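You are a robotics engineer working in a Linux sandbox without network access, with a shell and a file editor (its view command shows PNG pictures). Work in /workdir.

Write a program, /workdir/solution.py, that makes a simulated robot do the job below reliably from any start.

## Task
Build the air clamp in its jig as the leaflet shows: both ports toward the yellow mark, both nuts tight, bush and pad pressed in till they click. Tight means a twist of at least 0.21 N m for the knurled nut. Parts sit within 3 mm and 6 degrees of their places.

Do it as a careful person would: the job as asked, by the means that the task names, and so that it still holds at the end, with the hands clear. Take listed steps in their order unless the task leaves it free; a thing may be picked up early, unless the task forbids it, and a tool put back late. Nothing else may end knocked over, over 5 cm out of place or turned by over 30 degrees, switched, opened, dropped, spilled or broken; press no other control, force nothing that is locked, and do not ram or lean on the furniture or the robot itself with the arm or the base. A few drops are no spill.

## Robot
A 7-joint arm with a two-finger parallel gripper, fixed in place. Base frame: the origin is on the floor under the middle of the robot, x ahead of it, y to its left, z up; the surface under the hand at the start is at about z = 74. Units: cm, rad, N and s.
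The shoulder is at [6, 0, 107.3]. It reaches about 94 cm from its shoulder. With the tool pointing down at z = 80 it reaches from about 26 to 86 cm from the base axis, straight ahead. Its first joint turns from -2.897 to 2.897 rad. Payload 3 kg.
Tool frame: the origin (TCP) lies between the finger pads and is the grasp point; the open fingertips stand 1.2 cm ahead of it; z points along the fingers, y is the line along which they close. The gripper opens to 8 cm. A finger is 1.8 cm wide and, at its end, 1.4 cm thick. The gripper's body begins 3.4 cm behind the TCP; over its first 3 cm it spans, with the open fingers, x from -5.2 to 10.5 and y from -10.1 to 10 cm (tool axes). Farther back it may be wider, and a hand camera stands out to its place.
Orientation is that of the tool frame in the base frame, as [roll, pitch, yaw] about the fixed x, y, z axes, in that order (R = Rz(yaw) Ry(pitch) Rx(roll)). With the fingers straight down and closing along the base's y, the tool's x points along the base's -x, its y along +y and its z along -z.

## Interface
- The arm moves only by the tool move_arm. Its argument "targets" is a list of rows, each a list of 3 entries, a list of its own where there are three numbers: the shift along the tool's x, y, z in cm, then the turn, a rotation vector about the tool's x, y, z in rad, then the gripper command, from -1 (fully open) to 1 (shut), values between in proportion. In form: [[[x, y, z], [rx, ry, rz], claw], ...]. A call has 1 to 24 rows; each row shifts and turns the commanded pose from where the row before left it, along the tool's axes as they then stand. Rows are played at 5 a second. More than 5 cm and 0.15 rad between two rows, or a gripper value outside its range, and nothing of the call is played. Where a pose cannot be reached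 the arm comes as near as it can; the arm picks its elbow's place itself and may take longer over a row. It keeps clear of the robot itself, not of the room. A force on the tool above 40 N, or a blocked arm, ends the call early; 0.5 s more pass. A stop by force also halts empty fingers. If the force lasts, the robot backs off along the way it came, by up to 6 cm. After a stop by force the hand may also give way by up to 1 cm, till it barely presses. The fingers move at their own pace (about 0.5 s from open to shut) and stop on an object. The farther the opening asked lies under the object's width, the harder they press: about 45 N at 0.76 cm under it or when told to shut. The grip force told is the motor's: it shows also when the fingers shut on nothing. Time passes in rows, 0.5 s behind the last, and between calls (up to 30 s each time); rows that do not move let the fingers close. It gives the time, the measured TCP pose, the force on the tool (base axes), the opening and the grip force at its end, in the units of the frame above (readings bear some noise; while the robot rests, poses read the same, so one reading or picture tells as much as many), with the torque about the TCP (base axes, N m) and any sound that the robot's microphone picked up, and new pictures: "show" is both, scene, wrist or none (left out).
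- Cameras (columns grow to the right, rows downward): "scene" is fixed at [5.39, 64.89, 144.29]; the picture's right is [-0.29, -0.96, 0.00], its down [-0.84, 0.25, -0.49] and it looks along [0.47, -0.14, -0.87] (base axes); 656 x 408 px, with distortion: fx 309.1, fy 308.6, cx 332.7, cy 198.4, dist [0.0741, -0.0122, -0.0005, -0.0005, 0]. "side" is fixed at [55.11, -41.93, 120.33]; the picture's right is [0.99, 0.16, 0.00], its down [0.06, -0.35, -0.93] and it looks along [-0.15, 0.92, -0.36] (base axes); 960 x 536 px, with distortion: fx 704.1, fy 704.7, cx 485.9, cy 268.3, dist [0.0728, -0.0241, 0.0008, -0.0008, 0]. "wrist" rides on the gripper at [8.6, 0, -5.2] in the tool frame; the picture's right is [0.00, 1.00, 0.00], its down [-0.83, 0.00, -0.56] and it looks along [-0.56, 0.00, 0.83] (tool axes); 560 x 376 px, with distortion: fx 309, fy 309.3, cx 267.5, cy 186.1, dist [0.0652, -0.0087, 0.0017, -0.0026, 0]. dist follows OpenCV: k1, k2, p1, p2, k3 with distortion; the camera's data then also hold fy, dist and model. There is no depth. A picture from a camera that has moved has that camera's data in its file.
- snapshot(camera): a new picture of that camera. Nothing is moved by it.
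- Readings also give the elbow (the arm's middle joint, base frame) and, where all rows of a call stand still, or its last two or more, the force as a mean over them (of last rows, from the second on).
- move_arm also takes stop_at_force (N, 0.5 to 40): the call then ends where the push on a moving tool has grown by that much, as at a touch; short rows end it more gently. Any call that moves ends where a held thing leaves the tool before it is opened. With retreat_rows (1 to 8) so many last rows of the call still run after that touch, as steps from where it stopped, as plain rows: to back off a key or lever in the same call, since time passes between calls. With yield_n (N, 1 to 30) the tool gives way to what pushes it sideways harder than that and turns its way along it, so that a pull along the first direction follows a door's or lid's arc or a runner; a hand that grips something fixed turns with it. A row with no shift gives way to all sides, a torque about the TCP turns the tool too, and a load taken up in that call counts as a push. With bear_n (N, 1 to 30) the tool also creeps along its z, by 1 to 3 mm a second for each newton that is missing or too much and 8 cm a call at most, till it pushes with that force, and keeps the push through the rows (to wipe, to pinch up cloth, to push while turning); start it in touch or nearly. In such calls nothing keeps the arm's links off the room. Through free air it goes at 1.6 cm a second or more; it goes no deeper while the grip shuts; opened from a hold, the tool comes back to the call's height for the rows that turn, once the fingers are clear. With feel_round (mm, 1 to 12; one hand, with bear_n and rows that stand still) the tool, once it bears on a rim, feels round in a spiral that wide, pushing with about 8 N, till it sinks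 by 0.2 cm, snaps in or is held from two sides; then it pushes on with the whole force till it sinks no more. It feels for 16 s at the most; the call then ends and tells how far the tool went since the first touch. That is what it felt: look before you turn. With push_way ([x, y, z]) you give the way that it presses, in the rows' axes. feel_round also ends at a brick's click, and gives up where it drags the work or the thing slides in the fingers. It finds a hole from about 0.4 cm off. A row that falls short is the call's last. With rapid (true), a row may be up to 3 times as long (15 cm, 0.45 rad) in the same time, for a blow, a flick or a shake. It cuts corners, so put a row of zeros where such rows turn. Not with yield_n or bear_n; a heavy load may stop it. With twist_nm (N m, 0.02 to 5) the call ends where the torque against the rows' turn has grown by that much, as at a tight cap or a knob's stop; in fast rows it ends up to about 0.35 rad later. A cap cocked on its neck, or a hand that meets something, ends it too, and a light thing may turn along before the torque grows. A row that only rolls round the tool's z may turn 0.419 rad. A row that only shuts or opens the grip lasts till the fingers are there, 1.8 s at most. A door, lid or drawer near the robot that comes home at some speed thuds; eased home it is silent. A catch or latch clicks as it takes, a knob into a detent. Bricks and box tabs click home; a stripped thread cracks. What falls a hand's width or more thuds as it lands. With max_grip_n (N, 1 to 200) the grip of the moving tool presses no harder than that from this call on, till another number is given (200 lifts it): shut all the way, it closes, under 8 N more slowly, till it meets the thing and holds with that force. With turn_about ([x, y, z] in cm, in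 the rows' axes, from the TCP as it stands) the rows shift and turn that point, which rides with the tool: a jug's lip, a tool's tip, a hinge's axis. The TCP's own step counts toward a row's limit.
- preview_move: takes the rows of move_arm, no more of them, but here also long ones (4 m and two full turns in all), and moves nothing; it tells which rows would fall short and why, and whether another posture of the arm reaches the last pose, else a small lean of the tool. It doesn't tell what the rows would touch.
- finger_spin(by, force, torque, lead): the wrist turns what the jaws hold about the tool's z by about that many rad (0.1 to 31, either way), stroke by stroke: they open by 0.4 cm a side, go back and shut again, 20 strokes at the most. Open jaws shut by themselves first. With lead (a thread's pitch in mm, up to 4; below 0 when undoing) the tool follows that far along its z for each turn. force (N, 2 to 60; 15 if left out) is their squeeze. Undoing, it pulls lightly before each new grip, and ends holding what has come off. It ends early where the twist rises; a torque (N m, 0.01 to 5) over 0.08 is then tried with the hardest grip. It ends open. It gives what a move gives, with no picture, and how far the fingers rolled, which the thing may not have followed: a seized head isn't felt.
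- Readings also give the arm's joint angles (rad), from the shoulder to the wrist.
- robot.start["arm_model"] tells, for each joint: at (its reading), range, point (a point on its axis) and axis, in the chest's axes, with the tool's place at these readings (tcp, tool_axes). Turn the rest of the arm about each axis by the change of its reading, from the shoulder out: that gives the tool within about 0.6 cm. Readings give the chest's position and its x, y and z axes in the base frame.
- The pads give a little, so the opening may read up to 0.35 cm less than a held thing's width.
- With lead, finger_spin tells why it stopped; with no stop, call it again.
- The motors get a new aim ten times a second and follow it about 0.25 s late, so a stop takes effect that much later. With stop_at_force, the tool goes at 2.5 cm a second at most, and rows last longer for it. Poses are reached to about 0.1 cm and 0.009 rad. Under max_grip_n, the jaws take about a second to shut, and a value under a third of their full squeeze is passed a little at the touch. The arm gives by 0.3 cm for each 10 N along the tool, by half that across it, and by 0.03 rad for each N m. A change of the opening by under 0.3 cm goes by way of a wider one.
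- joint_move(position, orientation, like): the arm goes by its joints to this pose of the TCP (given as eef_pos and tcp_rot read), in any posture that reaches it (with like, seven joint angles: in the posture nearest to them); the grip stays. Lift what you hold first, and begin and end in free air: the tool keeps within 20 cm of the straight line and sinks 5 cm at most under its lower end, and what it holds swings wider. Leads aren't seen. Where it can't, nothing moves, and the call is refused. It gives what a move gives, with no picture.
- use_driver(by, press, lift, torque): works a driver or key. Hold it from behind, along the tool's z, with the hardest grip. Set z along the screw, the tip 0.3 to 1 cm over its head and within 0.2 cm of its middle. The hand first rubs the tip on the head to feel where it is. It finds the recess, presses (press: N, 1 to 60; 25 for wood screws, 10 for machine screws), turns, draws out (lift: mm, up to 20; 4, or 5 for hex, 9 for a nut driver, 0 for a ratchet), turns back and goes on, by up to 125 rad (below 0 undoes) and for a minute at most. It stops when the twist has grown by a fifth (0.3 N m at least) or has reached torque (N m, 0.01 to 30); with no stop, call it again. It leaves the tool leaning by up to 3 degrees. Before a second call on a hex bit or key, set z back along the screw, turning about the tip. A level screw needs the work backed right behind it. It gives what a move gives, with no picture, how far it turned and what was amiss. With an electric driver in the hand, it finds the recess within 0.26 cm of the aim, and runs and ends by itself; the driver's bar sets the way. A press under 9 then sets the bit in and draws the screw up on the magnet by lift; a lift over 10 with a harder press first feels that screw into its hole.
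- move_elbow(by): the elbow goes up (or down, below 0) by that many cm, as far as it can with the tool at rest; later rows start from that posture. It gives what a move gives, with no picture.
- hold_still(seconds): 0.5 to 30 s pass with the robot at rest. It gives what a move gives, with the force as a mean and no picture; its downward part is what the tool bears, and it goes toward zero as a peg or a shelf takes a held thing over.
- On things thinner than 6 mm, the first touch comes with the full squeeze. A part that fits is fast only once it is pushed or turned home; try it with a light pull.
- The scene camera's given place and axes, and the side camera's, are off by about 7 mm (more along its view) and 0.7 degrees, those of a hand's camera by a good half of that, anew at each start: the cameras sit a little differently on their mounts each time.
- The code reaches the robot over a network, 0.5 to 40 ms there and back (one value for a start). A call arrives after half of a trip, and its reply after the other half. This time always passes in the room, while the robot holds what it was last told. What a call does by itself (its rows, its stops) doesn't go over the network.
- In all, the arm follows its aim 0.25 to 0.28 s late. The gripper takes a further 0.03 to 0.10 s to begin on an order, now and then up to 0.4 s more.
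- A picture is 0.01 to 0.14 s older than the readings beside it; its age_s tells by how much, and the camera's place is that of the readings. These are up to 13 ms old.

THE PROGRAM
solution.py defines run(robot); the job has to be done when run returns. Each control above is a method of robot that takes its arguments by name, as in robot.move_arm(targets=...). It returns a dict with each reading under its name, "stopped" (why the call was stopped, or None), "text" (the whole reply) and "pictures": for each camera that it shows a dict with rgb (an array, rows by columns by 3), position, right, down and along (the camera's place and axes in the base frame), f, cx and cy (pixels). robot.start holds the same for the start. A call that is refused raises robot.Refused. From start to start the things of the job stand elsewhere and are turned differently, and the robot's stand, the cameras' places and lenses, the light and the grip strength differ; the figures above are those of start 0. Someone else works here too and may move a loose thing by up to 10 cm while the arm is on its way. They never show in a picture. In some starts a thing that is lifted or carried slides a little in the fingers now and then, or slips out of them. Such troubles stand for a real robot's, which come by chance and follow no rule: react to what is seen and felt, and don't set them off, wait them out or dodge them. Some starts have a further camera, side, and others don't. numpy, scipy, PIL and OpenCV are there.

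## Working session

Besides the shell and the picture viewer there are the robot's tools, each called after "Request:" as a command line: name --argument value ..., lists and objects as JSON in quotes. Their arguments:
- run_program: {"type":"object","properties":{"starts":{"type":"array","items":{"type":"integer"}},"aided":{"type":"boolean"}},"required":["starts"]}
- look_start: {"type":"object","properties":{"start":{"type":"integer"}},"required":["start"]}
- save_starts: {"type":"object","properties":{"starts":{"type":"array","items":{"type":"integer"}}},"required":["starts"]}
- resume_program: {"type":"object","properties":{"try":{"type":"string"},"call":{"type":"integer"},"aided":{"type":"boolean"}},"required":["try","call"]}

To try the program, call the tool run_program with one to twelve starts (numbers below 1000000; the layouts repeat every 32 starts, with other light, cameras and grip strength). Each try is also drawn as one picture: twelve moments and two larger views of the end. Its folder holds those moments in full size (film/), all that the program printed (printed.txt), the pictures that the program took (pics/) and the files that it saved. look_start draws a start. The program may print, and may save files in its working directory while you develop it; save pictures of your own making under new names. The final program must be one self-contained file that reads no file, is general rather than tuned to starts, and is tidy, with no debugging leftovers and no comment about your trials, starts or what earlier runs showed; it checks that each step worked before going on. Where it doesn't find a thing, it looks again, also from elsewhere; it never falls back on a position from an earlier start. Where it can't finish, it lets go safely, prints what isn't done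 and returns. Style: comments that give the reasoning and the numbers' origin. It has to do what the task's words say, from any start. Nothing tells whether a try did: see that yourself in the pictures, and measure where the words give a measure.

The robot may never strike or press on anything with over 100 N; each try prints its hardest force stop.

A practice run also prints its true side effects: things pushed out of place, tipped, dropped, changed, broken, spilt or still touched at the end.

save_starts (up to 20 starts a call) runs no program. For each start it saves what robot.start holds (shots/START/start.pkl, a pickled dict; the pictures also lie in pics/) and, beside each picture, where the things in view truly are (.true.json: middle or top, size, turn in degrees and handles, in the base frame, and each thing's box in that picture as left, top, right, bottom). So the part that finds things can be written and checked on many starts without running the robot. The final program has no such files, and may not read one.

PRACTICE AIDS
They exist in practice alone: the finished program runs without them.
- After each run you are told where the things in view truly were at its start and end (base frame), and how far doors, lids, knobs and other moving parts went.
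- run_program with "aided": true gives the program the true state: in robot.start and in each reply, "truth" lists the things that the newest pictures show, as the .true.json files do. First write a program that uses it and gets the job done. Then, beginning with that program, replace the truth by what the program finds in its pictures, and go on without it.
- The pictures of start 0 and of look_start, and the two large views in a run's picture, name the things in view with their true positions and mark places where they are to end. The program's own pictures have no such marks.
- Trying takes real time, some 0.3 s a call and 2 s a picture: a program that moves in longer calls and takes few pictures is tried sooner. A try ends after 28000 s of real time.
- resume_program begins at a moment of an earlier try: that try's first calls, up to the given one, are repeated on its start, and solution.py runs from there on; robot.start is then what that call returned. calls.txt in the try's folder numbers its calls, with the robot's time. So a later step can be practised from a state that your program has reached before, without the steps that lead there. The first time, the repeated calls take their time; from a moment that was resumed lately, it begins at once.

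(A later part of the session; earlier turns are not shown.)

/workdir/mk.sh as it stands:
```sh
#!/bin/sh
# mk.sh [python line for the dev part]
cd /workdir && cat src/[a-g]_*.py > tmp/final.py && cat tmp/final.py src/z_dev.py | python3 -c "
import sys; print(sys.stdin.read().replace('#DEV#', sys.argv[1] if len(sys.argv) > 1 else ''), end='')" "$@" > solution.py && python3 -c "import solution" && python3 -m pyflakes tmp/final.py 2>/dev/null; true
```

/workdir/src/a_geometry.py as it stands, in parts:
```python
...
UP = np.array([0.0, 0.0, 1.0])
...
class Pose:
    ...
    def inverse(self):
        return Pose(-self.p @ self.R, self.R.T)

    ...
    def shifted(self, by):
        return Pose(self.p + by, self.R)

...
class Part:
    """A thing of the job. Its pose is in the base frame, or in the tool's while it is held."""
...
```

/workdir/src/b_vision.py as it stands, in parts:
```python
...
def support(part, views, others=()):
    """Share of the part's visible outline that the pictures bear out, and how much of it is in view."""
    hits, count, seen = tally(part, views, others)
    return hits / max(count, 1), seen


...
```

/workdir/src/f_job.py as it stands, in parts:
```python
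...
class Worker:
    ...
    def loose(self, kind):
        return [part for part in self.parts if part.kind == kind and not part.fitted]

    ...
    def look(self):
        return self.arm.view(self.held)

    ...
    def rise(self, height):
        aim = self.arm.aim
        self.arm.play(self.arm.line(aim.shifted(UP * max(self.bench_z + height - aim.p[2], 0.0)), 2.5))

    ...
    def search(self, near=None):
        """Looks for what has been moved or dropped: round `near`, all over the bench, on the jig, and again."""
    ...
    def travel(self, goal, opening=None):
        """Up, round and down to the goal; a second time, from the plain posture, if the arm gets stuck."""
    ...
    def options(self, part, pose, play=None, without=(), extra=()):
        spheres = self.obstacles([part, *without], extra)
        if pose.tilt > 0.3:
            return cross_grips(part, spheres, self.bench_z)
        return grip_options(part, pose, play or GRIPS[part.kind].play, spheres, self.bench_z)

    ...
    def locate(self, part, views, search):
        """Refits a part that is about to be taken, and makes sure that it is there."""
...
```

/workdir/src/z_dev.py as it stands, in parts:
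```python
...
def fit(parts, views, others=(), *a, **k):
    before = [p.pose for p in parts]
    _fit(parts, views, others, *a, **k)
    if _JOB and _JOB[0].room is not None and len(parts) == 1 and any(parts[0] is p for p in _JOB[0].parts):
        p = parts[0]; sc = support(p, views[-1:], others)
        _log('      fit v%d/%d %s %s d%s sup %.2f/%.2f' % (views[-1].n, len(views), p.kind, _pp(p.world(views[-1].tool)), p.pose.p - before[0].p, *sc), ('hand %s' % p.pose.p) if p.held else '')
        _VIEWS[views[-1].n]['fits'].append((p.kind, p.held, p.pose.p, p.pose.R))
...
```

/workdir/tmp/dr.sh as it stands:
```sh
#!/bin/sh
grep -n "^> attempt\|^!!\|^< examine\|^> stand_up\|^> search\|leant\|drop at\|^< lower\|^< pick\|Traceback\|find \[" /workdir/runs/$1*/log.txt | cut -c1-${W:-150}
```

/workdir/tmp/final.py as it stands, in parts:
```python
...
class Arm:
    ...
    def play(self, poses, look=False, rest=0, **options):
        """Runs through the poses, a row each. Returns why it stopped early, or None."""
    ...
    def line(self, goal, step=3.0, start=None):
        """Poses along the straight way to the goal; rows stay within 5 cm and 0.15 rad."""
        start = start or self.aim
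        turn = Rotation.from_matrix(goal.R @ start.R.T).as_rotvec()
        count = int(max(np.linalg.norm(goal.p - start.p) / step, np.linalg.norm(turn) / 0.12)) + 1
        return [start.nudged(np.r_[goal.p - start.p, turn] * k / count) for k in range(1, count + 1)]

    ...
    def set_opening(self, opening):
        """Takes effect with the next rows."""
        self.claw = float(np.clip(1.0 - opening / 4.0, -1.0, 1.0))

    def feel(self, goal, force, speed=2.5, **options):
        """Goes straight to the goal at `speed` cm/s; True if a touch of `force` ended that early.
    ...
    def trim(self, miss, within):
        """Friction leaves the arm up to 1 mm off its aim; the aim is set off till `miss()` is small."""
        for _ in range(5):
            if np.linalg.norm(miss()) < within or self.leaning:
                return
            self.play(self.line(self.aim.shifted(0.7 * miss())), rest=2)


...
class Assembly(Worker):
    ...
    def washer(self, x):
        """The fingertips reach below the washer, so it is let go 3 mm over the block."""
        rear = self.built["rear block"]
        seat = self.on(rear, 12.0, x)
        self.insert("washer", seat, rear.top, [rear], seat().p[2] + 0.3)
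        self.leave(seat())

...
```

Request:
run_program --starts '[48,49,52,58,41,44]'

```text
start 48: the program ran to its end; ended at 413 s after 162 calls; force stops 0; side effects: none; picture: runs/024_start48/film.png
truly, at the start (base frame, cm): rear end block middle [35.4, 64.3, 80.6], turned -69.0 degrees; buffer ring middle [53.3, 58.6, 74.4], turned -64.0 degrees; cylinder barrel middle [24.5, 52.3, 78.0], turned -63.0 degrees; piston rod middle [44.1, 54.0, 80.3], turned -62.0 degrees; stroke spacer middle [38.2, 34.2, 75.0], turned 10.0 degrees; buffer ring middle [33.9, 46.7, 74.4], turned -126.0 degrees; front end block middle [58.1, 20.1, 75.3], turned 45.0 degrees; flat washer middle [56.9, 49.1, 76.0], turned -49.0 degrees; flat washer middle [59.8, 45.8, 76.0], turned -49.0 degrees; rod bush middle [41.2, 45.2, 75.1], turned -33.0 degrees; pressure pad middle [50.3, 51.0, 75.0], turned -109.0 degrees; knurled nut middle [61.1, 8.3, 74.9], turned -143.0 degrees; knurled nut middle [41.2, 26.8, 74.9], turned 78.0 degrees; washer holder middle [58.4, 47.5, 75.2], turned -49.0 degrees
truly, at the end (base frame, cm): rear end block middle [35.4, 64.3, 80.6], turned -69.0 degrees; buffer ring middle [53.3, 58.6, 74.4], turned -64.0 degrees; cylinder barrel middle [24.5, 52.3, 78.0], turned -63.0 degrees; piston rod middle [44.1, 54.0, 80.3], turned -62.0 degrees; stroke spacer middle [38.2, 34.2, 75.0], turned 10.0 degrees; buffer ring middle [33.9, 46.7, 74.4], turned -126.0 degrees; front end block middle [58.1, 20.1, 75.3], turned 45.0 degrees; flat washer middle [56.8, 49.2, 76.0], turned -46.0 degrees; flat washer middle [58.8, 48.4, 75.0], turned 86.0 degrees; rod bush middle [41.2, 45.2, 75.1], turned -33.0 degrees; pressure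 pad middle [50.3, 51.0, 75.0], turned -109.0 degrees; knurled nut middle [61.1, 8.3, 74.9], turned -143.0 degrees; knurled nut middle [41.2, 26.8, 74.9], turned 78.0 degrees
w0: dropped on purpose.
Stopped: there is no place to put the washer. Not done: w0, w1.

start 49: the program ran to its end; ended at 247 s after 103 calls; force stops 1, the hardest at 40 N; side effects: none; picture: runs/024_start49/film.png
truly, at the start (base frame, cm): rear end block middle [35.7, 56.5, 80.6], turned 62.0 degrees; buffer ring middle [48.1, 18.6, 74.4], turned -132.0 degrees; cylinder barrel middle [26.5, 60.1, 78.0], turned -134.0 degrees; piston rod middle [16.0, 57.4, 80.3], turned 178.0 degrees; stroke spacer middle [54.6, 32.8, 75.0], turned 45.0 degrees; buffer ring middle [33.0, 67.0, 74.4], turned 22.0 degrees; front end block middle [57.9, 26.1, 75.3], turned -131.0 degrees; flat washer middle [52.8, 47.5, 76.0], turned -64.0 degrees; flat washer middle [54.8, 43.6, 76.0], turned -64.0 degrees; rod bush middle [33.5, 34.0, 75.1], turned 114.0 degrees; pressure pad middle [26.3, 45.0, 75.0], turned 10.0 degrees; knurled nut middle [28.8, 26.9, 74.9], turned 47.0 degrees; knurled nut middle [53.7, 13.0, 74.9], turned -155.0 degrees; washer holder middle [53.8, 45.6, 75.2], turned -64.0 degrees
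truly, at the end (base frame, cm): rear end block middle [35.7, 56.5, 80.6], turned 62.0 degrees; buffer ring middle [48.1, 18.6, 74.4], turned -132.0 degrees; cylinder barrel middle [26.5, 60.1, 78.0], turned -134.0 degrees; piston rod middle [16.0, 57.4, 80.3], turned 178.0 degrees; stroke spacer middle [54.6, 32.8, 75.0], turned 45.0 degrees; buffer ring middle [33.0, 67.0, 74.4], turned 22.0 degrees; front end block middle [57.9, 26.1, 75.3], turned -131.0 degrees; flat washer middle [12.0, 49.5, 74.2], turned -154.0 degrees; flat washer middle [39.4, 25.2, 74.2], turned -70.0 degrees; rod bush middle [33.5, 34.0, 75.1], turned 114.0 degrees; pressure pad middle [26.3, 45.0, 75.0], turned 10.0 degrees; knurled nut middle [28.8, 26.9, 74.9], turned 47.0 degrees; knurled nut middle [53.7, 13.0, 74.9], turned -155.0 degrees
w0: dropped on purpose.
w1: dropped on purpose.

start 52: the program ran to its end; ended at 170 s after 62 calls; force stops 0; side effects: none; picture: runs/024_start52/film.png
truly, at the start (base frame, cm): rear end block middle [44.1, 59.7, 80.6], turned -36.0 degrees; buffer ring middle [52.4, 27.7, 74.4], turned -162.0 degrees; cylinder barrel middle [23.7, 63.1, 78.0], turned 12.0 degrees; piston rod middle [26.7, 51.0, 80.3], turned 35.0 degrees; stroke spacer middle [65.4, 33.9, 75.0], turned 123.0 degrees; buffer ring middle [52.4, 20.3, 74.4], turned -139.0 degrees; front end block middle [77.0, 29.2, 75.3], turned -55.0 degrees; flat washer middle [61.9, 47.1, 76.0], turned -49.0 degrees; flat washer middle [64.8, 43.8, 76.0], turned -49.0 degrees; rod bush middle [35.8, 49.0, 75.1], turned -141.0 degrees; pressure pad middle [67.6, 17.0, 75.0], turned 93.0 degrees; knurled nut middle [39.1, 33.1, 74.9], turned -158.0 degrees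; knurled nut middle [60.5, 36.9, 74.9], turned 114.0 degrees
truly, at the end (base frame, cm): rear end block middle [44.1, 59.7, 80.6], turned -36.0 degrees; buffer ring middle [52.4, 27.7, 74.4], turned -162.0 degrees; cylinder barrel middle [23.7, 63.1, 78.0], turned 12.0 degrees; piston rod middle [26.7, 51.0, 80.3], turned 35.0 degrees; stroke spacer middle [65.4, 33.9, 75.0], turned 123.0 degrees; buffer ring middle [52.4, 20.3, 74.4], turned -139.0 degrees; front end block middle [77.0, 29.2, 75.3], turned -55.0 degrees; flat washer middle [61.9, 47.1, 76.0], turned -49.0 degrees; flat washer middle [58.3, 41.5, 74.7], turned -27.0 degrees; rod bush middle [35.8, 49.0, 75.1], turned -141.0 degrees; pressure pad middle [67.6, 17.0, 75.0], turned 93.0 degrees; knurled nut middle [39.1, 33.1, 74.9], turned -158.0 degrees; knurled nut middle [60.5, 36.9, 74.9], turned 114.0 degrees; washer holder middle [63.3, 45.5, 75.2], turned -49.0 degrees
w0: dropped on purpose.
Stopped: there is no place to put the washer. Not done: w0, w1.

start 58: the program ran to its end; ended at 150 s after 54 calls; force stops 0; side effects: none; picture: runs/024_start58/film.png
truly, at the start (base frame, cm): rear end block middle [35.7, 68.3, 80.6], turned -171.0 degrees; buffer ring middle [55.1, 28.7, 74.4], turned 21.0 degrees; cylinder barrel middle [32.6, 37.5, 78.0], turned -172.0 degrees; piston rod middle [19.1, 49.0, 80.3], turned -12.0 degrees; stroke spacer middle [39.1, 54.6, 75.0], turned -82.0 degrees; buffer ring middle [47.4, 20.8, 74.4], turned 69.0 degrees; front end block middle [68.3, 26.2, 75.3], turned 39.0 degrees; flat washer middle [48.3, 55.7, 76.0], turned -40.0 degrees; flat washer middle [51.7, 52.8, 76.0], turned -40.0 degrees; rod bush middle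 [43.0, 35.5, 75.1], turned 76.0 degrees; pressure pad middle [44.1, 25.1, 75.0], turned 46.0 degrees; knurled nut middle [75.3, 19.8, 74.9], turned 28.0 degrees; knurled nut middle [52.0, 13.7, 74.9], turned 24.0 degrees; washer holder middle [50.0, 54.2, 75.2], turned -40.0 degrees
truly, at the end (base frame, cm): rear end block middle [35.7, 68.3, 80.6], turned -171.0 degrees; buffer ring middle [55.1, 28.7, 74.4], turned 21.0 degrees; cylinder barrel middle [32.6, 37.5, 78.0], turned -172.0 degrees; piston rod middle [19.1, 49.0, 80.3], turned -12.0 degrees; stroke spacer middle [39.1, 54.6, 75.0], turned -82.0 degrees; buffer ring middle [47.4, 20.8, 74.4], turned 69.0 degrees; front end block middle [68.3, 26.2, 75.3], turned 39.0 degrees; flat washer middle [48.3, 55.7, 76.0], turned -40.0 degrees; flat washer middle [51.5, 55.8, 74.8], turned 74.0 degrees; rod bush middle [43.0, 35.5, 75.1], turned 76.0 degrees; pressure pad middle [44.1, 25.1, 75.0], turned 46.0 degrees; knurled nut middle [75.3, 19.8, 74.9], turned 28.0 degrees; knurled nut middle [52.0, 13.7, 74.9], turned 24.0 degrees; washer holder middle [50.0, 54.2, 75.2], turned -40.0 degrees; leaflet middle [74.6, 53.7, 87.3], turned -42.0 degrees
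w0: dropped on purpose.
Stopped: there is no place to put the washer. Not done: w0, w1.

start 41: the program ran to its end; ended at 242 s after 102 calls; force stops 0; side effects: none; picture: runs/024_start41/film.png
truly, at the start (base frame, cm): rear end block middle [35.0, 79.7, 80.6], turned -73.0 degrees; buffer ring middle [25.1, 66.0, 74.4], turned -54.0 degrees; cylinder barrel middle [69.6, 44.5, 78.0], turned -62.0 degrees; piston rod middle [31.9, 42.3, 80.3], turned -146.0 degrees; stroke spacer middle [56.0, 26.6, 75.0], turned -127.0 degrees; buffer ring middle [39.2, 63.0, 74.4], turned 72.0 degrees; front end block middle [71.2, 28.0, 75.3], turned 109.0 degrees; flat washer middle [63.1, 55.2, 76.0], turned -58.0 degrees; flat washer middle [65.4, 51.5, 76.0], turned -58.0 degrees; rod bush middle [58.8, 39.5, 75.1], turned -106.0 degrees; pressure pad middle [35.2, 35.9, 75.0], turned -170.0 degrees; knurled nut middle [59.4, 61.4, 74.9], turned 68.0 degrees; knurled nut middle [49.6, 57.4, 74.9], turned 4.0 degrees
truly, at the end (base frame, cm): rear end block middle [35.0, 79.7, 80.6], turned -73.0 degrees; buffer ring middle [25.1, 66.0, 74.4], turned -54.0 degrees; cylinder barrel middle [69.6, 44.5, 78.0], turned -62.0 degrees; piston rod middle [31.9, 42.3, 80.3], turned -146.0 degrees; stroke spacer middle [56.0, 26.6, 75.0], turned -127.0 degrees; buffer ring middle [39.2, 63.0, 74.4], turned 72.0 degrees; front end block middle [71.2, 28.0, 75.3], turned 109.0 degrees; flat washer middle [45.9, 30.0, 74.2], turned -117.0 degrees; flat washer middle [27.0, 54.1, 74.2], turned -73.0 degrees; rod bush middle [58.8, 39.5, 75.1], turned -106.0 degrees; pressure pad middle [35.2, 35.9, 75.0], turned -170.0 degrees; knurled nut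 middle [59.4, 61.4, 74.9], turned 68.0 degrees; knurled nut middle [49.6, 57.4, 74.9], turned 4.0 degrees; washer holder middle [64.2, 53.3, 75.2], turned -59.0 degrees
w0: the washer has tipped in the fingers.
w1: the washer has tipped in the fingers.

start 44: the program ran to its end; ended at 701 s after 290 calls; force stops 0; side effects: none; picture: runs/024_start44/film.png
truly, at the start (base frame, cm): rear end block middle [29.2, 43.0, 80.6], turned 90.0 degrees; buffer ring middle [45.2, 66.1, 74.4], turned -59.0 degrees; cylinder barrel middle [40.9, 47.1, 78.0], turned 150.0 degrees; piston rod middle [49.0, 30.2, 80.3], turned -173.0 degrees; stroke spacer middle [51.2, 51.2, 75.0], turned 84.0 degrees; buffer ring middle [44.4, 53.5, 74.4], turned 8.0 degrees; front end block middle [74.2, 28.8, 75.3], turned -130.0 degrees; flat washer middle [57.9, 55.9, 76.0], turned -5.0 degrees; flat washer middle [62.2, 55.5, 76.0], turned -5.0 degrees; rod bush middle [60.9, 26.7, 75.1], turned 85.0 degrees; pressure pad middle [51.7, 23.9, 75.0], turned 86.0 degrees; knurled nut middle [46.1, 42.6, 74.9], turned -20.0 degrees; knurled nut middle [66.1, 32.8, 74.9], turned -8.0 degrees
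truly, at the end (base frame, cm): rear end block middle [29.2, 43.0, 80.6], turned 90.0 degrees; buffer ring middle [45.2, 66.1, 74.4], turned -59.0 degrees; cylinder barrel middle [40.9, 47.1, 78.0], turned 150.0 degrees; piston rod middle [49.0, 30.2, 80.3], turned -173.0 degrees; stroke spacer middle [51.2, 51.2, 75.0], turned 84.0 degrees; buffer ring middle [44.4, 53.5, 74.4], turned 8.0 degrees; front end block middle [74.2, 28.8, 75.3], turned -130.0 degrees; flat washer middle [56.7, 53.5, 74.7], turned -46.0 degrees; flat washer middle [66.2, 15.2, 74.2], turned 133.0 degrees; rod bush middle [60.9, 26.7, 75.1], turned 85.0 degrees; pressure pad middle [51.7, 23.9, 75.0], turned 86.0 degrees; knurled nut middle [46.1, 42.6, 74.9], turned -20.0 degrees; knurled nut middle [66.1, 32.8, 74.9], turned -8.0 degrees; washer holder middle [60.1, 55.7, 75.2], turned -5.0 degrees
w0: dropped on purpose.
w1: dropped on purpose.
Stopped: not found: washer. Not done: w1.
```

```bash
cd /workdir && for s in 48 52 58 44; do echo == $s; tmp/dr.sh 024_start$s | head -40; done; echo; grep -n -B12 -A8 "hardest\|force" runs/024_start49/log.txt | grep -v "stop_at_force" | cut -c1-260 | head -50
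```

```text
== 48
18:> attempt w0 @14
33:< pick held (-0.60 9.74 78.81 | yaw 175.9 tilt -2.3 -3.2) 
34:   drop at 7.852911640463569 0.6175954977373046
41:> search 
46:      find [] -> []
60:      find ['washer'] -> []
72:< examine None v24
84:< examine None v27
96:      find [] -> []
110:      find ['washer'] -> []
122:< examine None v40
134:< examine None v43
146:      find [] -> []
158:< examine None v49
170:< examine None v52
182:      find [] -> []
183:      find ['washer'] -> []
196:< examine None v62
208:< examine ('washer', '(27.47 -15.52 74.01 | yaw 45.0 tilt 0.0 0.0)', 'tilt 0.00 az 0.00') v65
212:!! restage there is no place to put the washer
213:!! attempt there is no place to put the washer
== 52
18:> attempt w0 @14
33:< pick held (9.09 11.85 78.86 | yaw 176.5 tilt 0.8 5.2) 
34:   drop at 1.0091262088283797 0.702410936540731
41:> search 
46:      find [] -> []
58:      find ['washer'] -> []
70:< examine None v24
82:< examine ('washer', '(-0.80 -13.67 74.00 | yaw 45.0 tilt 0.0 0.0)', 'tilt 0.00 az 0.00') v27
86:!! restage there is no place to put the washer
87:!! attempt there is no place to put the washer
== 58
18:> attempt w0 @14
32:< pick held (-6.46 8.87 78.78 | yaw -175.4 tilt 0.0 -0.0) 
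33:   drop at 1.3896622877397036 0.37963779548596277
40:> search 
45:      find [] -> []
59:      find ['washer'] -> []
75:< examine ('washer', '(-8.52 10.67 74.00 | yaw 44.9 tilt 0.0 0.0)', 'tilt 0.00 az 0.00') v24
79:!! restage there is no place to put the washer
80:!! attempt there is no place to put the washer
== 44
18:> attempt w0 @14
34:< pick held (-5.65 13.41 78.65 | yaw -140.2 tilt -0.1 -0.1) 
35:   drop at 3.2726270309215177 0.5800039293204183
42:> search 
50:      find [] -> []
62:      find ['washer'] -> [('washer', '(-7.73 18.03 74.00 | yaw 45.0 tilt 0.0 0.0)')]
80:< examine ('washer', '(-7.77 18.06 74.00 | yaw 45.0 tilt 0.0 0.0)', 'tilt 0.00 az 0.00') v24
100:< pick held (-7.75 18.37 76.96 | yaw 45.1 tilt 0.1 -0.2) 
109:< lower held (25.52 -12.38 74.00 | yaw 49.0 tilt 0.1 -0.1) True
113:> attempt w1 @73
128:< pick held (-9.13 10.54 78.89 | yaw -140.4 tilt -4.0 -3.9) 
129:   drop at 6.464622283860085 0.32019136172763046
136:> search 
141:      find [] -> []
155:      find ['washer'] -> [('washer', '(-8.21 7.98 74.00 | yaw 44.9 tilt 0.0 0.0)')]
169:< examine None v40
181:< examine None v43
193:< examine None v46
205:      find [] -> []
219:      find ['washer'] -> [('washer', '(-8.20 8.04 74.00 | yaw 44.8 tilt 0.0 0.0)')]
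231:< examine None v59
243:< examine None v62
255:< examine None v65
267:      find [] -> []
279:< examine None v71
291:< examine None v74
303:      find [] -> []
304:      find ['washer'] -> [('washer', '(-8.25 8.04 74.00 | yaw 45.1 tilt 0.0 0.0)')]
317:< examine None v84
329:< examine None v87
341:< examine None v90
353:      find [] -> []
354:      find ['washer'] -> [('washer', '(-8.21 8.07 74.00 | yaw 44.8 tilt 0.0 0.0)')]
365:< examine None v100
377:< examine None v103
389:< examine None v106
391:!! search not found: washer
392:!! recover not found: washer
393:!! attempt not found: washer

15-   #13 t37 move_arm 18 {'show': 'wrist'} -> -0.04 -2.76 92.78  F[-1. -0. -1.]  op 8.00  aim[-0.05  0.03  0.03]
16-   #14 t39 move_arm 10 {'show': 'wrist'} -> 4.17 8.04 94.86  F[-1.  1. -0.]  op 8.00  aim[-0.06  0.02  0.04]
17-      find 12 -> 11
18-      find ['nut'] -> [('nut', '(0.84 -20.67 74.00 | yaw 46.4 tilt 0.0 0.0)')]
19-> attempt w0 @14
20-> make_room washer 
21-< make_room  
22-> pick washer 
23-   #15 t51 move_arm 2  -> 3.65 7.75 94.86  F[ 1.  0. -0.]  op 8.00  aim[-0.01  0.01  0.01]
24-   #16 t55 move_arm 18  -> 7.33 9.61 94.04  F[ 1. -1.  1.]  op 3.34  aim[ 0.06 -0.03 -0.03]
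25-   #17 t57 move_arm 10 {'show': 'wrist'} -> 7.32 9.52 84.11  F[-1. -0. -1.]  op 3.34  aim[ 0.07  0.06 -0.03]
26-      fit v13/1 holder (5.25 10.28 74.01 | yaw 161.2 tilt 0.0 0.0) d[-0.04  0.03  0.  ] sup 1.00/0.92 
28-      fit v14/2 holder (5.24 10.28 74.01 | yaw 161.3 tilt 0.0 0.0) d[-0.    0.01  0.  ] sup 0.78/0.49 
29-   #19 t64 move_arm 3  -> 7.33 9.61 76.88  F[ 0. -1. -1.]  op 2.02  aim[ 0.01 -0.04 -0.02]
30-   #20 t66 move_arm 7 {'show': 'wrist'} -> 7.34 9.58 79.84  F[ 1.  0. -1.]  op 2.02  aim[-0.   -0.    0.02]
31-      fit v15/1 washer (7.29 9.57 78.79 | yaw 161.3 tilt -1.1 0.5) d[-0.06  0.01 -0.02] sup 0.86/0.72 hand [-0.03  0.03  1.05]
32-      fit v15/1 washer (7.26 9.57 78.77 | yaw 161.3 tilt -0.1 0.0) d[-0.07  0.02 -0.  ] sup 0.88/0.72 hand [-0.05  0.05  1.07]
33-< pick held (7.26 9.57 78.77 | yaw 161.3 tilt -0.1 0.0) 
34-   drop at 0.9126587433431421 0.06492930774694305
35-   #21 t67 move_arm 3  -> 7.32 9.55 80.74  F[-1.  1.  0.]  op 2.02  aim[ 0.07 -0.01  0.03]
--
56-   elbow [31.2, 10.95, 124.87] -> [28.1, 14.52, 126.38] [0.241, 0.782, 0.607, 1.599, -0.524, 0.93, -2.527] -> [0.496, 0.695, 0.29, 1.618, -0.239, 0.866, -2.683]
57-   #37 t99 move_elbow 0 {'by': 20.0} -> 6.88 13.32 87.05  F[0. 1. 0.] h-1.94 Mz-0.02 op 8.00 out of reach, approached as far as the arm can: row 1 aim[ 0.04 -0.02  0.02]
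58-   #38 t101 move_arm 4 {'show': 'wrist'} -> 6.88 13.32 87.05  F[ 0. -0. -0.]  op 8.00  aim[ 0.04 -0.02 -0.  ]
59-      fit v21/3 holder (5.30 10.26 74.01 | yaw 161.2 tilt 0.0 0.0) d[ 0.03 -0.06  0.  ] sup 0.84/0.92 
60-   #39 t103 move_arm 7  -> 6.87 13.30 104.02  F[0. 1. 0.]  op 8.00  aim[ 0.03  0.02 -0.01]
61-   recovered washer -2.2 (7.39 9.55 75.81 | yaw 161.2 tilt 0.0 0.0)
62-> restage washer 
63-> pick washer 
64-   #40 t104 move_arm 2  -> 6.87 13.29 103.98  F[-1. -0. -0.]  op 8.00  aim[0.02 0.03 0.03]
65-   #41 t108 move_arm 19  -> 7.36 9.50 94.03  F[-1.  0. -0.]  op 3.24  aim[ 0.03  0.05 -0.02]
66-   #42 t111 move_arm 10 {'show': 'wrist'} -> 7.42 9.51 84.09  F[ 0.  1. -0.]  op 3.24  aim[-0.03  0.05 -0.01]
67-      fit v22/1 holder (5.26 10.26 74.01 | yaw 161.2 tilt 0.0 0.0) d[-0.03  0.03  0.  ] sup 1.00/0.92 
69-      fit v23/2 holder (5.24 10.26 74.01 | yaw 161.2 tilt 0.0 0.0) d[-0.01  0.02  0.  ] sup 0.74/0.45 
70-   #44 t117 move_arm 3  -> 7.36 9.55 76.85  F[-1.  0. -0.]  op 2.06  aim[-0.02  0.    0.01]
71-   #45 t119 move_arm 7 {'show': 'wrist'} -> 7.39 9.53 79.85  F[ 0. -1.  0.]  op 2.06  aim[-0.05  0.02  0.01]
72-      fit v24/1 washer (7.31 9.54 78.89 | yaw 161.2 tilt 1.2 3.9) d[-0.04  0.03 -0.08] sup 0.83/0.73 hand [-0.07  0.04  0.96]
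73-      fit v24/1 washer (7.27 9.62 78.81 | yaw 161.2 tilt 0.0 -0.0) d[-0.11 -0.01  0.  ] sup 0.69/0.73 hand [-0.15  0.01  1.04]
74-< pick held (7.27 9.62 78.81 | yaw 161.2 tilt 0.0 -0.0) 
75-> set_down 
76-   #46 t120 move_arm 2  -> 7.39 9.53 79.85  F[-0.  0. -1.]  op 2.06  aim[-0.04  0.02  0.01]
77-   #47 t122 move_arm 9  -> 9.46 -14.29 79.85  F[ 0. -0.  0.]  op 2.06  aim[-0.04  0.06  0.01]
78-   #48 t124 move_arm 5 {'show': 'wrist'} -> 9.42 -14.23 77.12  F[1. 0. 1.]  op 2.06  aim[ 0.    0.01 -0.07]
79-      fit v25/1 washer (9.28 -14.15 76.11 | yaw 152.5 tilt 2.3 3.3) d[-0.01  0.04 -0.02] sup 0.92/0.73 hand [-0.15  0.05  1.01]
80-      fit v25/1 washer (9.24 -14.15 76.08 | yaw 152.5 tilt 0.1 -0.0) d[-0.03  0.06  0.  ] sup 0.78/0.72 hand [-0.17  0.07  1.04]
81-> lower 73.61 4.00 
83-< lower held (9.33 -14.18 74.22 | yaw 152.5 tilt 0.0 -0.1) True
84-> let_go 0.50 
85:   #50 t128 move_arm 2  -> 9.51 -14.25 75.25  F[ 1. -0. -0.]  op 3.25 stops so far: 1, the hardest at 40 N aim[-0.01 -0.01  0.01]
87-> attempt w1 @51
```

```bash
cd /workdir && grep -n -A22 "^> attempt" runs/024_start41/log.txt | cut -c1-220 | head -90
```

```text
18:> attempt w0 @14
19-> make_room washer 
20-< make_room  
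21-> pick washer 
22-   #15 t51 move_arm 2  -> 4.28 8.00 94.63  F[1. 0. 0.]  op 7.99  aim[-0.01  0.   -0.03]
23-   #16 t56 move_arm 20  -> 9.18 12.69 93.97  F[0. 0. 0.]  op 3.32  aim[ 0.14 -0.04  0.04]
24-   #17 t58 move_arm 10 {'show': 'wrist'} -> 9.38 12.61 84.02  F[ 0. -1.  1.]  op 3.32  aim[-0.06  0.04  0.06]
25-      fit v13/1 holder (7.17 13.13 74.01 | yaw 166.8 tilt 0.0 0.0) d[-0.02 -0.01  0.  ] sup 1.00/0.83 
26-   #18 t63 move_arm 21 {'stop_at_force': 6.0, 'show': 'wrist'} -> 9.31 12.79 76.67  F[-0.  1. -0.]  op 3.32  aim[ 0.   -0.17  0.19]
27-      fit v14/2 holder (7.17 13.14 74.01 | yaw 167.1 tilt 0.0 0.0) d[0.01 0.01 0.  ] sup 0.95/0.46 
28-   #19 t64 move_arm 3  -> 9.24 12.59 76.85  F[-0.  0.  1.]  op 3.32  aim[ 0.07 -0.07  0.15]
29-   #20 t66 move_arm 3  -> 9.24 12.59 76.84  F[-0. -0.  0.]  op 2.20  aim[ 0.07 -0.07  0.16]
30-   #21 t68 move_arm 7 {'show': 'wrist'} -> 9.26 12.60 79.89  F[-0.  1.  0.]  op 2.20  aim[ 0.05 -0.07  0.11]
31-      fit v15/1 washer (9.22 12.65 78.97 | yaw 167.0 tilt 5.2 4.3) d[-0.06  0.09 -0.11] sup 0.93/0.78 hand [-0.07 -0.    0.92]
32-      fit v15/1 washer (9.23 12.77 78.86 | yaw 167.1 tilt -0.0 -0.0) d[-0.15  0.02  0.  ] sup 0.60/0.79 hand [-0.16 -0.08  1.03]
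33-!! pick the washer has tipped in the fingers
34-> recover 
35-> empty_hand 
36-   #22 t69 move_arm 3  -> 9.26 12.60 79.89  F[ 0. -0. -0.]  op 2.20  aim[ 0.05 -0.07  0.11]
37-> set_down 
38-   #23 t70 move_arm 2  -> 9.26 12.60 79.89  F[0. 1. 0.]  op 2.20  aim[ 0.05 -0.07  0.11]
39-   #24 t73 move_arm 14  -> -20.10 -12.46 79.85  F[-0.  0. -0.]  op 2.20  aim[ 0.36 -0.34  0.15]
40-   #25 t75 move_arm 5 {'show': 'wrist'} -> -19.88 -12.55 77.04  F[-1. -0. -0.]  op 2.20  aim[ 0.14 -0.25  0.22]
--
95:> attempt w1 @56
96-> make_room washer 
97-< make_room  
98-> pick washer 
99-   #57 t146 move_arm 3  -> -19.84 -12.72 84.33  F[-0.  1. -0.]  op 3.26  aim[-0.06  0.01 -0.13]
100-   #58 t150 move_arm 14  -> 5.08 13.47 84.13  F[ 2.  0. -1.]  op 3.26  aim[-0.05  0.16  0.07]
101-   #59 t151 move_arm 4 {'show': 'wrist'} -> 5.05 13.47 84.16  F[0. 1. 0.]  op 3.26  aim[-0.03  0.16  0.04]
102-      fit v27/1 holder (7.12 13.07 74.01 | yaw 166.4 tilt 0.0 0.0) d[-0.08 -0.02  0.  ] sup 0.97/0.86 
103-   #60 t156 move_arm 21 {'stop_at_force': 6.0, 'show': 'wrist'} -> 5.08 13.57 77.05  F[ 0. -0. -0.]  op 3.26  aim[-0.09  0.01 -0.07]
104-      fit v28/2 holder (7.10 13.08 74.01 | yaw 166.2 tilt 0.0 0.0) d[-0.01  0.02  0.  ] sup 0.92/0.88 
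105-   #61 t157 move_arm 3  -> 5.02 13.63 76.92  F[-0. -0. -0.]  op 3.26  aim[-0.11 -0.03  0.02]
106-   #62 t158 move_arm 3  -> 5.02 13.63 76.92  F[ 1.  0. -0.]  op 2.08  aim[-0.11 -0.03  0.02]
107-   #63 t160 move_arm 7 {'show': 'wrist'} -> 5.03 13.60 79.89  F[-0.  0.  0.]  op 2.08  aim[-0.12 -0.    0.05]
108-      fit v29/1 washer (5.02 13.61 78.98 | yaw 166.0 tilt -5.4 -5.0) d[-0.02 -0.05 -0.19] sup 0.94/0.73 hand [0.13 0.   0.9 ]
109-      fit v29/1 washer (4.91 13.69 78.78 | yaw 166.2 tilt 0.1 -0.0) d[-0.13 -0.03  0.02] sup 0.29/0.72 hand [0.02 0.02 1.12]
110-!! pick the washer has tipped in the fingers
111-> recover 
112-> empty_hand 
113-   #64 t162 move_arm 3  -> 5.03 13.60 79.89  F[-0. -0. -0.]  op 2.08  aim[-0.12 -0.    0.05]
114-> set_down 
115-   #65 t163 move_arm 2  -> 5.06 13.67 81.84  F[-0.  0.  1.]  op 2.08  aim[-0.15 -0.07  0.1 ]
116-   #66 t165 move_arm 11  -> 10.93 -16.04 81.89  F[ 0. -0. -1.]  op 2.08  aim[-0.03 -0.27  0.05]
117-   #67 t167 move_arm 6 {'show': 'wrist'} -> 11.02 -16.00 77.10  F[-0.  0. -0.]  op 2.08  aim[-0.12 -0.3   0.29]
```

```bash
cd /workdir && sed -n 81,86p runs/024_start49/log.txt | cut -c1-500; grep -h "hardest" runs/02[0-4]*/log.txt | cut -c1-60 | head; cd tmp; python3 show.py 024_start41 420 15 29 16 30
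```

```text
> lower 73.61 4.00 
   #49 t126 move_arm 15 {'stop_at_force': 4.0} -> 9.50 -14.26 75.26  F[1. 0. 1.]  op 2.06 stops so far: 1, the hardest at 40 N | stopped in row 10: the force on the tool passed its limit at 40 N (the readings are from after the stop); the commanded pose is now the measured one 
< lower held (9.33 -14.18 74.22 | yaw 152.5 tilt 0.0 -0.1) True
> let_go 0.50 
   #50 t128 move_arm 2  -> 9.51 -14.25 75.25  F[ 1. -0. -0.]  op 3.25 stops so far: 1, the hardest at 40 N aim[-0.01 -0.01  0.01]
   #51 t131 move_arm 17 {'stop_at_force': 10.0, 'show': 'wrist'} -> 9.52 -14.22 80.17  F[-1.  0.  0.]  op 3.25 stops so far: 1, the hardest at 40 N aim[-0.01 -0.04  0.09]
   #49 t126 move_arm 15 {'stop_at_force': 4.0} -> 9.50 -14.2
   #50 t128 move_arm 2  -> 9.51 -14.25 75.25  F[ 1. -0. -0.]
   #51 t131 move_arm 17 {'stop_at_force': 10.0, 'show': 'wri
   #52 t133 move_arm 3  -> 9.49 -14.29 84.06  F[1. 0. 1.]  o
   #53 t135 move_arm 9  -> 3.16 11.00 83.98  F[-0. -0.  0.] 
   #54 t137 move_arm 4 {'show': 'wrist'} -> 3.18 10.98 84.00
   #55 t141 move_arm 21 {'stop_at_force': 6.0, 'show': 'wris
   #56 t143 move_arm 3  -> 3.19 11.02 76.78  F[0. 0. 0.]  op
   #57 t145 move_arm 7 {'show': 'wrist'} -> 3.21 10.96 79.85
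   #58 t146 move_arm 4  -> 2.84 11.75 85.61  F[-1. -0.  0.] 
```

View /workdir/tmp/o.png

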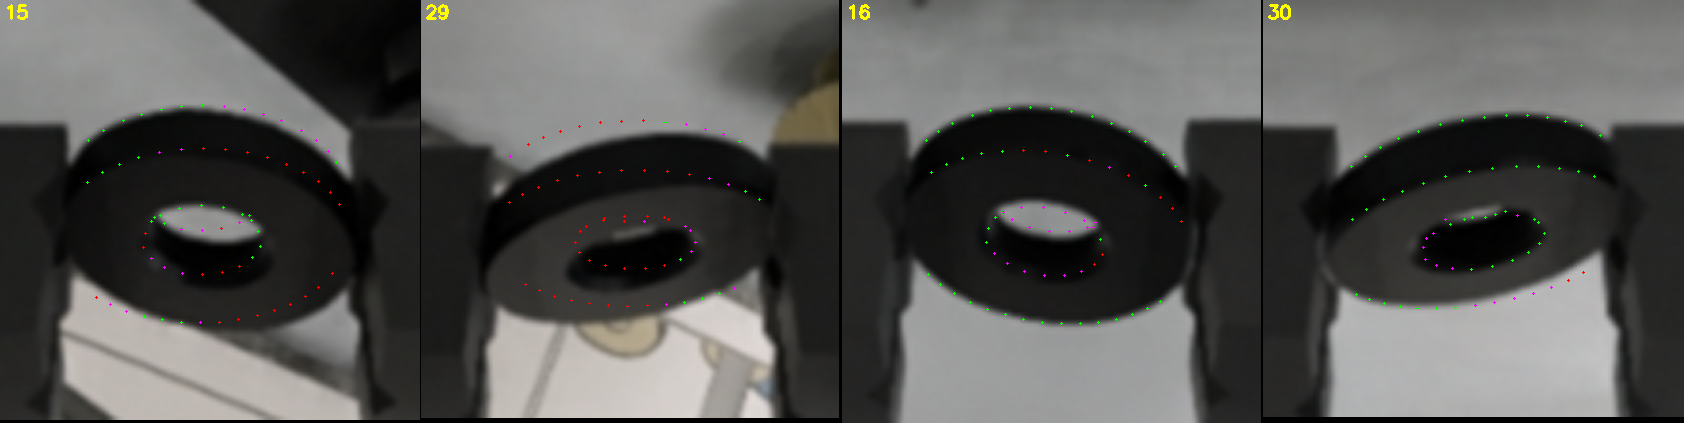

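```bash
cd /workdir && python3 - <<'E'
import glob,re
for f in sorted(glob.glob('runs/0[12]*/log.txt')):
    L=open(f).read().split('\n'); out=[]
    for i,l in enumerate(L):
        if l.startswith('> pick washer'):
            for k in range(i,min(i+16,len(L))):
                m=re.search(r'fit v\d+/1 washer.*tilt (\S+) (\S+)\).*sup (\S+)/.*hand \[(.*)\]',L[k])
                if m:
                    op=re.search(r'op (\S+)',L[k-1]); m2=re.search(r'sup (\S+)/',L[k+1])
                    out.append('op %s tilt %s %s sup %s/%s'%(op and op.group(1),m.group(1),m.group(2),m.group(3),m2 and m2.group(1))); break
    if out: print(f.split('/')[1],' | '.join(out))
E
```

```text
012_start32 op 2.05 tilt 0.4 2.0 sup 0.56/0.39 | op 2.14 tilt 0.1 0.9 sup 0.78/0.72
012_start35 op 2.05 tilt -0.6 1.1 sup 0.42/0.30 | op 2.21 tilt -0.7 -0.1 sup 0.67/0.54
014_start45 op 2.04 tilt -1.0 1.2 sup 0.58/0.47
014_start47 op 2.15 tilt 0.6 1.7 sup 0.69/0.61 | op 2.12 tilt 0.0 1.4 sup 0.62/0.65
015_start44 op 2.09 tilt -0.8 0.8 sup 0.85/0.84 | op 2.05 tilt -0.1 0.3 sup 0.84/0.83
015_start45 op 2.08 tilt 0.4 -0.5 sup 0.76/0.80 | op 2.20 tilt 0.6 -1.2 sup 0.72/0.68
015_start46 op 2.21 tilt 0.5 -0.9 sup 0.94/0.93 | op 2.05 tilt 1.1 0.8 sup 0.98/0.92
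015_start47 op 2.17 tilt 1.0 2.1 sup 0.93/0.85 | op 2.17 tilt -0.3 0.8 sup 0.96/0.96
019_start54 op 2.04 tilt 1.2 1.9 sup 0.70/0.62
019_start55 op 2.21 tilt -3.7 -3.0 sup 0.94/0.80
022_start35 op 2.08 tilt -3.0 4.0 sup 0.77/0.63 | op 2.21 tilt -5.7 -2.3 sup 0.93/0.83
022_start47 op 2.16 tilt 1.8 2.5 sup 0.93/0.93 | op 2.17 tilt 4.1 3.5 sup 0.93/0.67
022_start51 op 2.19 tilt 0.8 3.1 sup 1.00/0.95 | op 2.12 tilt -2.7 0.6 sup 0.88/0.82
022_start53 op 2.17 tilt 2.3 -0.1 sup 0.77/0.79 | op 2.16 tilt 1.1 1.1 sup 0.94/0.94 | op 2.16 tilt -0.7 0.7 sup 0.97/0.97 | op 2.11 tilt -0.2 -0.1 sup 0.94/0.93
023_start48 op 2.01 tilt -1.1 -0.0 sup 0.82/0.82 | op 2.17 tilt 1.9 3.3 sup 0.97/0.88
023_start49 op 2.04 tilt 0.8 3.5 sup 0.88/0.83 | op 2.03 tilt 1.3 2.5 sup 0.81/0.69
023_start52 op 2.06 tilt -0.1 2.8 sup 0.85/0.78 | op 2.16 tilt -4.3 -3.3 sup 0.90/0.76
023_start58 op 2.16 tilt 1.1 2.2 sup 0.98/0.91 | op 2.04 tilt 1.3 2.0 sup 0.98/0.91
024_start41 op 2.20 tilt 5.2 4.3 sup 0.93/0.60 | op 2.06 tilt -1.0 0.3 sup 0.92/0.94 | op 2.08 tilt -5.4 -5.0 sup 0.94/0.29 | op 2.06 tilt -0.5 0.6 sup 0.94/0.92
024_start44 op 2.04 tilt -0.9 -0.3 sup 0.89/0.95 | op 2.01 tilt 0.1 0.4 sup 1.00/1.00 | op 2.17 tilt -4.0 -3.9 sup 0.84/0.67
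024_start48 op 2.04 tilt -2.3 -3.2 sup 0.94/0.72
024_start49 op 2.02 tilt -1.1 0.5 sup 0.86/0.88 | op 2.06 tilt 1.2 3.9 sup 0.83/0.69 | op 2.05 tilt -2.6 -2.0 sup 0.94/0.81 | op 2.17 tilt -0.2 0.9 sup 0.99/0.99
024_start52 op 2.01 tilt 0.8 5.2 sup 0.73/0.58
024_start58 op 2.16 tilt -1.8 -2.1 sup 0.96/0.91
```

```bash
cd /workdir && cat >> src/z_dev.py <<'E'
def _wtest(j):
    arm = j.arm
    for part in j.loose('washer'):
        tool = max(j.options(part, part.pose).values(), key=lambda o: o[0])[1]
        offset = part.pose.inverse() @ tool
        j.travel(tool.shifted(UP * 7.0), 3.3)
        views = [j.look()]; j.locate(part, views, 10)
        for depth, force in ((0.22, 200), (0.22, 12), (0.22, 20), (0.0, 200), (0.0, 12), (0.45, 200), (0.45, 12), (0.22, 200)):
            goal = (part.pose @ offset).shifted(-depth * UP)
            arm.feel(goal, 6.0, look=True)
            j.locate(part, [views[0], j.look()], 0)
            arm.trim(lambda: (part.pose @ offset).p - depth * UP - arm.tool.p, 0.1)
            arm.claw = 1.0
            arm.play([], rest=7, max_grip_n=force)
            h = Part('washer', arm.tool.inverse() @ part.pose); h.held = True; z0 = h.pose.p.copy()
            arm.play(arm.line(arm.aim.shifted(UP * 2.0), 1.0), look=True)
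            v = j.look()
            for _ in range(3): fit([h], [v], (), (0.3, 0.3, 0.3, 0.1, 0.1, 0.02), search=12)
            print('depth %.2f force %3d op %.2f grip %.0f tilt about x %.1f y %.1f shift %s sup %.2f' % (depth, force, arm.opening, arm.reading['grasp_force'], np.degrees(h.pose.R[1, 2]), np.degrees(h.pose.R[0, 2]), h.pose.p - z0, support(h, [v])[0]))
            arm.feel(arm.aim.shifted(-UP * 1.9), 4.0, 1.2)
            arm.set_opening(3.3); arm.play([], rest=4)
        j.rise(15)
E
./mk.sh "Assembly.steps = lambda self: [('w', partial(_wtest, self))]"
```

```text
(no output)
```

Request:
run_program --starts '[41,35]'

```text
start 41: the program ran to its end; ended at 248 s after 118 calls; force stops 0; side effects: none; picture: runs/025_start41/film.png
truly, at the start (base frame, cm): rear end block middle [35.0, 79.7, 80.6], turned -73.0 degrees; buffer ring middle [25.1, 66.0, 74.4], turned -54.0 degrees; cylinder barrel middle [69.6, 44.5, 78.0], turned -62.0 degrees; piston rod middle [31.9, 42.3, 80.3], turned -146.0 degrees; stroke spacer middle [56.0, 26.6, 75.0], turned -127.0 degrees; buffer ring middle [39.2, 63.0, 74.4], turned 72.0 degrees; front end block middle [71.2, 28.0, 75.3], turned 109.0 degrees; flat washer middle [63.1, 55.2, 76.0], turned -58.0 degrees; flat washer middle [65.4, 51.5, 76.0], turned -58.0 degrees; rod bush middle [58.8, 39.5, 75.1], turned -106.0 degrees; pressure pad middle [35.2, 35.9, 75.0], turned -170.0 degrees; knurled nut middle [59.4, 61.4, 74.9], turned 68.0 degrees; knurled nut middle [49.6, 57.4, 74.9], turned 4.0 degrees
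truly, at the end (base frame, cm): rear end block middle [35.0, 79.7, 80.6], turned -73.0 degrees; buffer ring middle [25.1, 66.0, 74.4], turned -54.0 degrees; cylinder barrel middle [69.6, 44.5, 78.0], turned -62.0 degrees; piston rod middle [31.9, 42.3, 80.3], turned -146.0 degrees; stroke spacer middle [56.0, 26.6, 75.0], turned -127.0 degrees; buffer ring middle [39.2, 63.0, 74.4], turned 72.0 degrees; front end block middle [71.2, 28.0, 75.3], turned 109.0 degrees; flat washer middle [63.1, 55.5, 76.3], turned -65.0 degrees; flat washer middle [65.3, 51.6, 76.0], turned -74.0 degrees; rod bush middle [58.8, 39.5, 75.1], turned -106.0 degrees; pressure pad middle [35.2, 35.9, 75.0], turned -170.0 degrees; knurled nut middle [59.4, 61.4, 74.9], turned 68.0 degrees; knurled nut middle [49.6, 57.4, 74.9], turned 4.0 degrees; leaflet middle [73.1, 68.9, 87.3], turned -47.0 degrees; washer holder middle [64.2, 53.5, 75.2], turned -58.0 degrees
depth 0.22 force 200 op 2.22 grip 20 tilt about x -2.9 y -1.0 shift [-0.09 -0.01 -0.07] sup 0.90
depth 0.22 force  12 op 0.02 grip 6 tilt about x 0.1 y 0.2 shift [0.12 0.11 0.14] sup 0.60
depth 0.22 force  20 op 2.15 grip 20 tilt about x 7.3 y -1.5 shift [-0.04 -0.05 -0.15] sup 0.94
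depth 0.00 force 200 op 2.15 grip 20 tilt about x 3.7 y -1.0 shift [-0.11 -0.12 -0.03] sup 0.93
depth 0.00 force  12 op 2.14 grip 11 tilt about x 0.2 y 0.1 shift [-0.03 -0.    0.01] sup 0.91
depth 0.45 force 200 op 2.08 grip 20 tilt about x -0.0 y -0.6 shift [-0.12 -0.   -0.02] sup 0.88
depth 0.45 force  12 op 2.12 grip 11 tilt about x -1.7 y -1.2 shift [-0.09  0.   -0.01] sup 0.89
depth 0.22 force 200 op 2.07 grip 20 tilt about x 2.0 y -1.2 shift [-0.13 -0.01 -0.03] sup 0.88
depth 0.22 force 200 op 2.11 grip 20 tilt about x -0.3 y -9.8 shift [-0.02  0.01 -0.02] sup 0.97
depth 0.22 force  12 op 2.11 grip 10 tilt about x -4.4 y -9.9 shift [-0.01  0.07 -0.1 ] sup 0.95
depth 0.22 force  20 op 2.06 grip 20 tilt about x 0.9 y -8.1 shift [-0.43  0.26 -0.71] sup 0.49
depth 0.00 force 200 op 2.06 grip 20 tilt about x -9.8 y -9.3 shift [-0.2   0.02 -0.21] sup 0.95
depth 0.00 force  12 op 2.09 grip 11 tilt about x 1.6 y -9.8 shift [-0.02 -0.   -0.1 ] sup 0.92
depth 0.45 force 200 op 2.10 grip 20 tilt about x 4.2 y -9.8 shift [-0.02 -0.06 -0.16] sup 0.98
depth 0.45 force  12 op 2.12 grip 11 tilt about x -0.4 y -10.1 shift [-0.1   0.05 -0.02] sup 0.95
depth 0.22 force 200 op 2.07 grip 20 tilt about x -0.3 y -10.2 shift [-0.11 -0.03 -0.04] sup 0.97

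start 35: the program ran to its end; ended at 259 s after 128 calls; force stops 0; side effects: none; picture: runs/025_start35/film.png
truly, at the start (base frame, cm): rear end block middle [35.8, 67.1, 80.6], turned 110.0 degrees; buffer ring middle [21.2, 49.7, 74.4], turned 77.0 degrees; cylinder barrel middle [50.9, 58.9, 78.0], turned -6.0 degrees; piston rod middle [22.8, 63.0, 80.3], turned 112.0 degrees; stroke spacer middle [55.0, 26.5, 75.0], turned -91.0 degrees; buffer ring middle [34.2, 40.2, 74.4], turned 66.0 degrees; front end block middle [59.7, 9.8, 75.3], turned 49.0 degrees; flat washer middle [62.9, 47.8, 76.0], turned -64.0 degrees; flat washer middle [64.8, 43.9, 76.0], turned -64.0 degrees; rod bush middle [21.3, 40.3, 75.1], turned 148.0 degrees; pressure pad middle [35.5, 47.9, 75.0], turned -172.0 degrees; knurled nut middle [42.1, 19.7, 74.9], turned -173.0 degrees; knurled nut middle [44.7, 29.7, 74.9], turned 61.0 degrees
truly, at the end (base frame, cm): rear end block middle [35.8, 67.1, 80.6], turned 110.0 degrees; buffer ring middle [21.2, 49.7, 74.4], turned 77.0 degrees; cylinder barrel middle [50.9, 58.9, 78.0], turned -6.0 degrees; piston rod middle [22.8, 63.0, 80.3], turned 112.0 degrees; stroke spacer middle [55.0, 26.5, 75.0], turned -91.0 degrees; buffer ring middle [34.2, 40.2, 74.4], turned 66.0 degrees; front end block middle [59.7, 9.8, 75.3], turned 49.0 degrees; flat washer middle [62.8, 47.7, 76.0], turned -62.0 degrees; flat washer middle [64.8, 43.7, 76.0], turned -62.0 degrees; rod bush middle [21.3, 40.3, 75.1], turned 148.0 degrees; pressure pad middle [35.5, 47.9, 75.0], turned -172.0 degrees; knurled nut middle [42.1, 19.7, 74.9], turned -173.0 degrees; knurled nut middle [44.7, 29.7, 74.9], turned 61.0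 degrees; leaflet middle [73.5, 62.3, 87.3], turned -49.0 degrees; washer holder middle [63.8, 45.7, 75.2], turned -64.0 degrees
depth 0.22 force 200 op 2.10 grip 21 tilt about x -10.5 y -2.2 shift [ 0.07  0.17 -0.23] sup 0.76
depth 0.22 force  12 op 2.07 grip 10 tilt about x 2.1 y -1.2 shift [ 0.09  0.07 -0.07] sup 0.75
depth 0.22 force  20 op 2.05 grip 21 tilt about x -2.7 y -0.5 shift [ 0.09  0.1  -0.09] sup 0.72
depth 0.00 force 200 op 2.05 grip 21 tilt about x -0.6 y -1.5 shift [ 0.17  0.08 -0.11] sup 0.73
depth 0.00 force  12 op 2.09 grip 13 tilt about x -0.7 y 0.5 shift [ 0.07 -0.01 -0.1 ] sup 0.74
depth 0.45 force 200 op 2.09 grip 21 tilt about x -3.2 y 0.2 shift [ 0.16  0.03 -0.05] sup 0.65
depth 0.45 force  12 op 2.12 grip 10 tilt about x -1.7 y -0.5 shift [ 0.13  0.06 -0.04] sup 0.73
depth 0.22 force 200 op 2.05 grip 21 tilt about x -2.3 y -1.1 shift [ 0.09  0.11 -0.11] sup 0.75
depth 0.22 force 200 op 2.06 grip 21 tilt about x 3.5 y -0.5 shift [-0.12  0.   -0.01] sup 0.91
depth 0.22 force  12 op 2.12 grip 10 tilt about x -0.2 y 0.4 shift [-0.12  0.01 -0.01] sup 0.91
depth 0.22 force  20 op 2.05 grip 21 tilt about x -2.4 y -0.7 shift [-0.13  0.03 -0.05] sup 0.95
depth 0.00 force 200 op 2.06 grip 21 tilt about x -0.0 y -0.8 shift [-0.14  0.01  0.01] sup 0.92
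depth 0.00 force  12 op 2.10 grip 13 tilt about x -1.5 y -0.8 shift [-0.21  0.02  0.02] sup 0.91
depth 0.45 force 200 op 2.09 grip 21 tilt about x 3.4 y -0.8 shift [-0.07  0.01 -0.03] sup 0.93
depth 0.45 force  12 op 2.12 grip 10 tilt about x -3.5 y -0.5 shift [-0.07  0.04 -0.03] sup 0.93
depth 0.22 force 200 op 2.05 grip 21 tilt about x 6.9 y -1.0 shift [-0.05 -0.07 -0.11] sup 0.89
```

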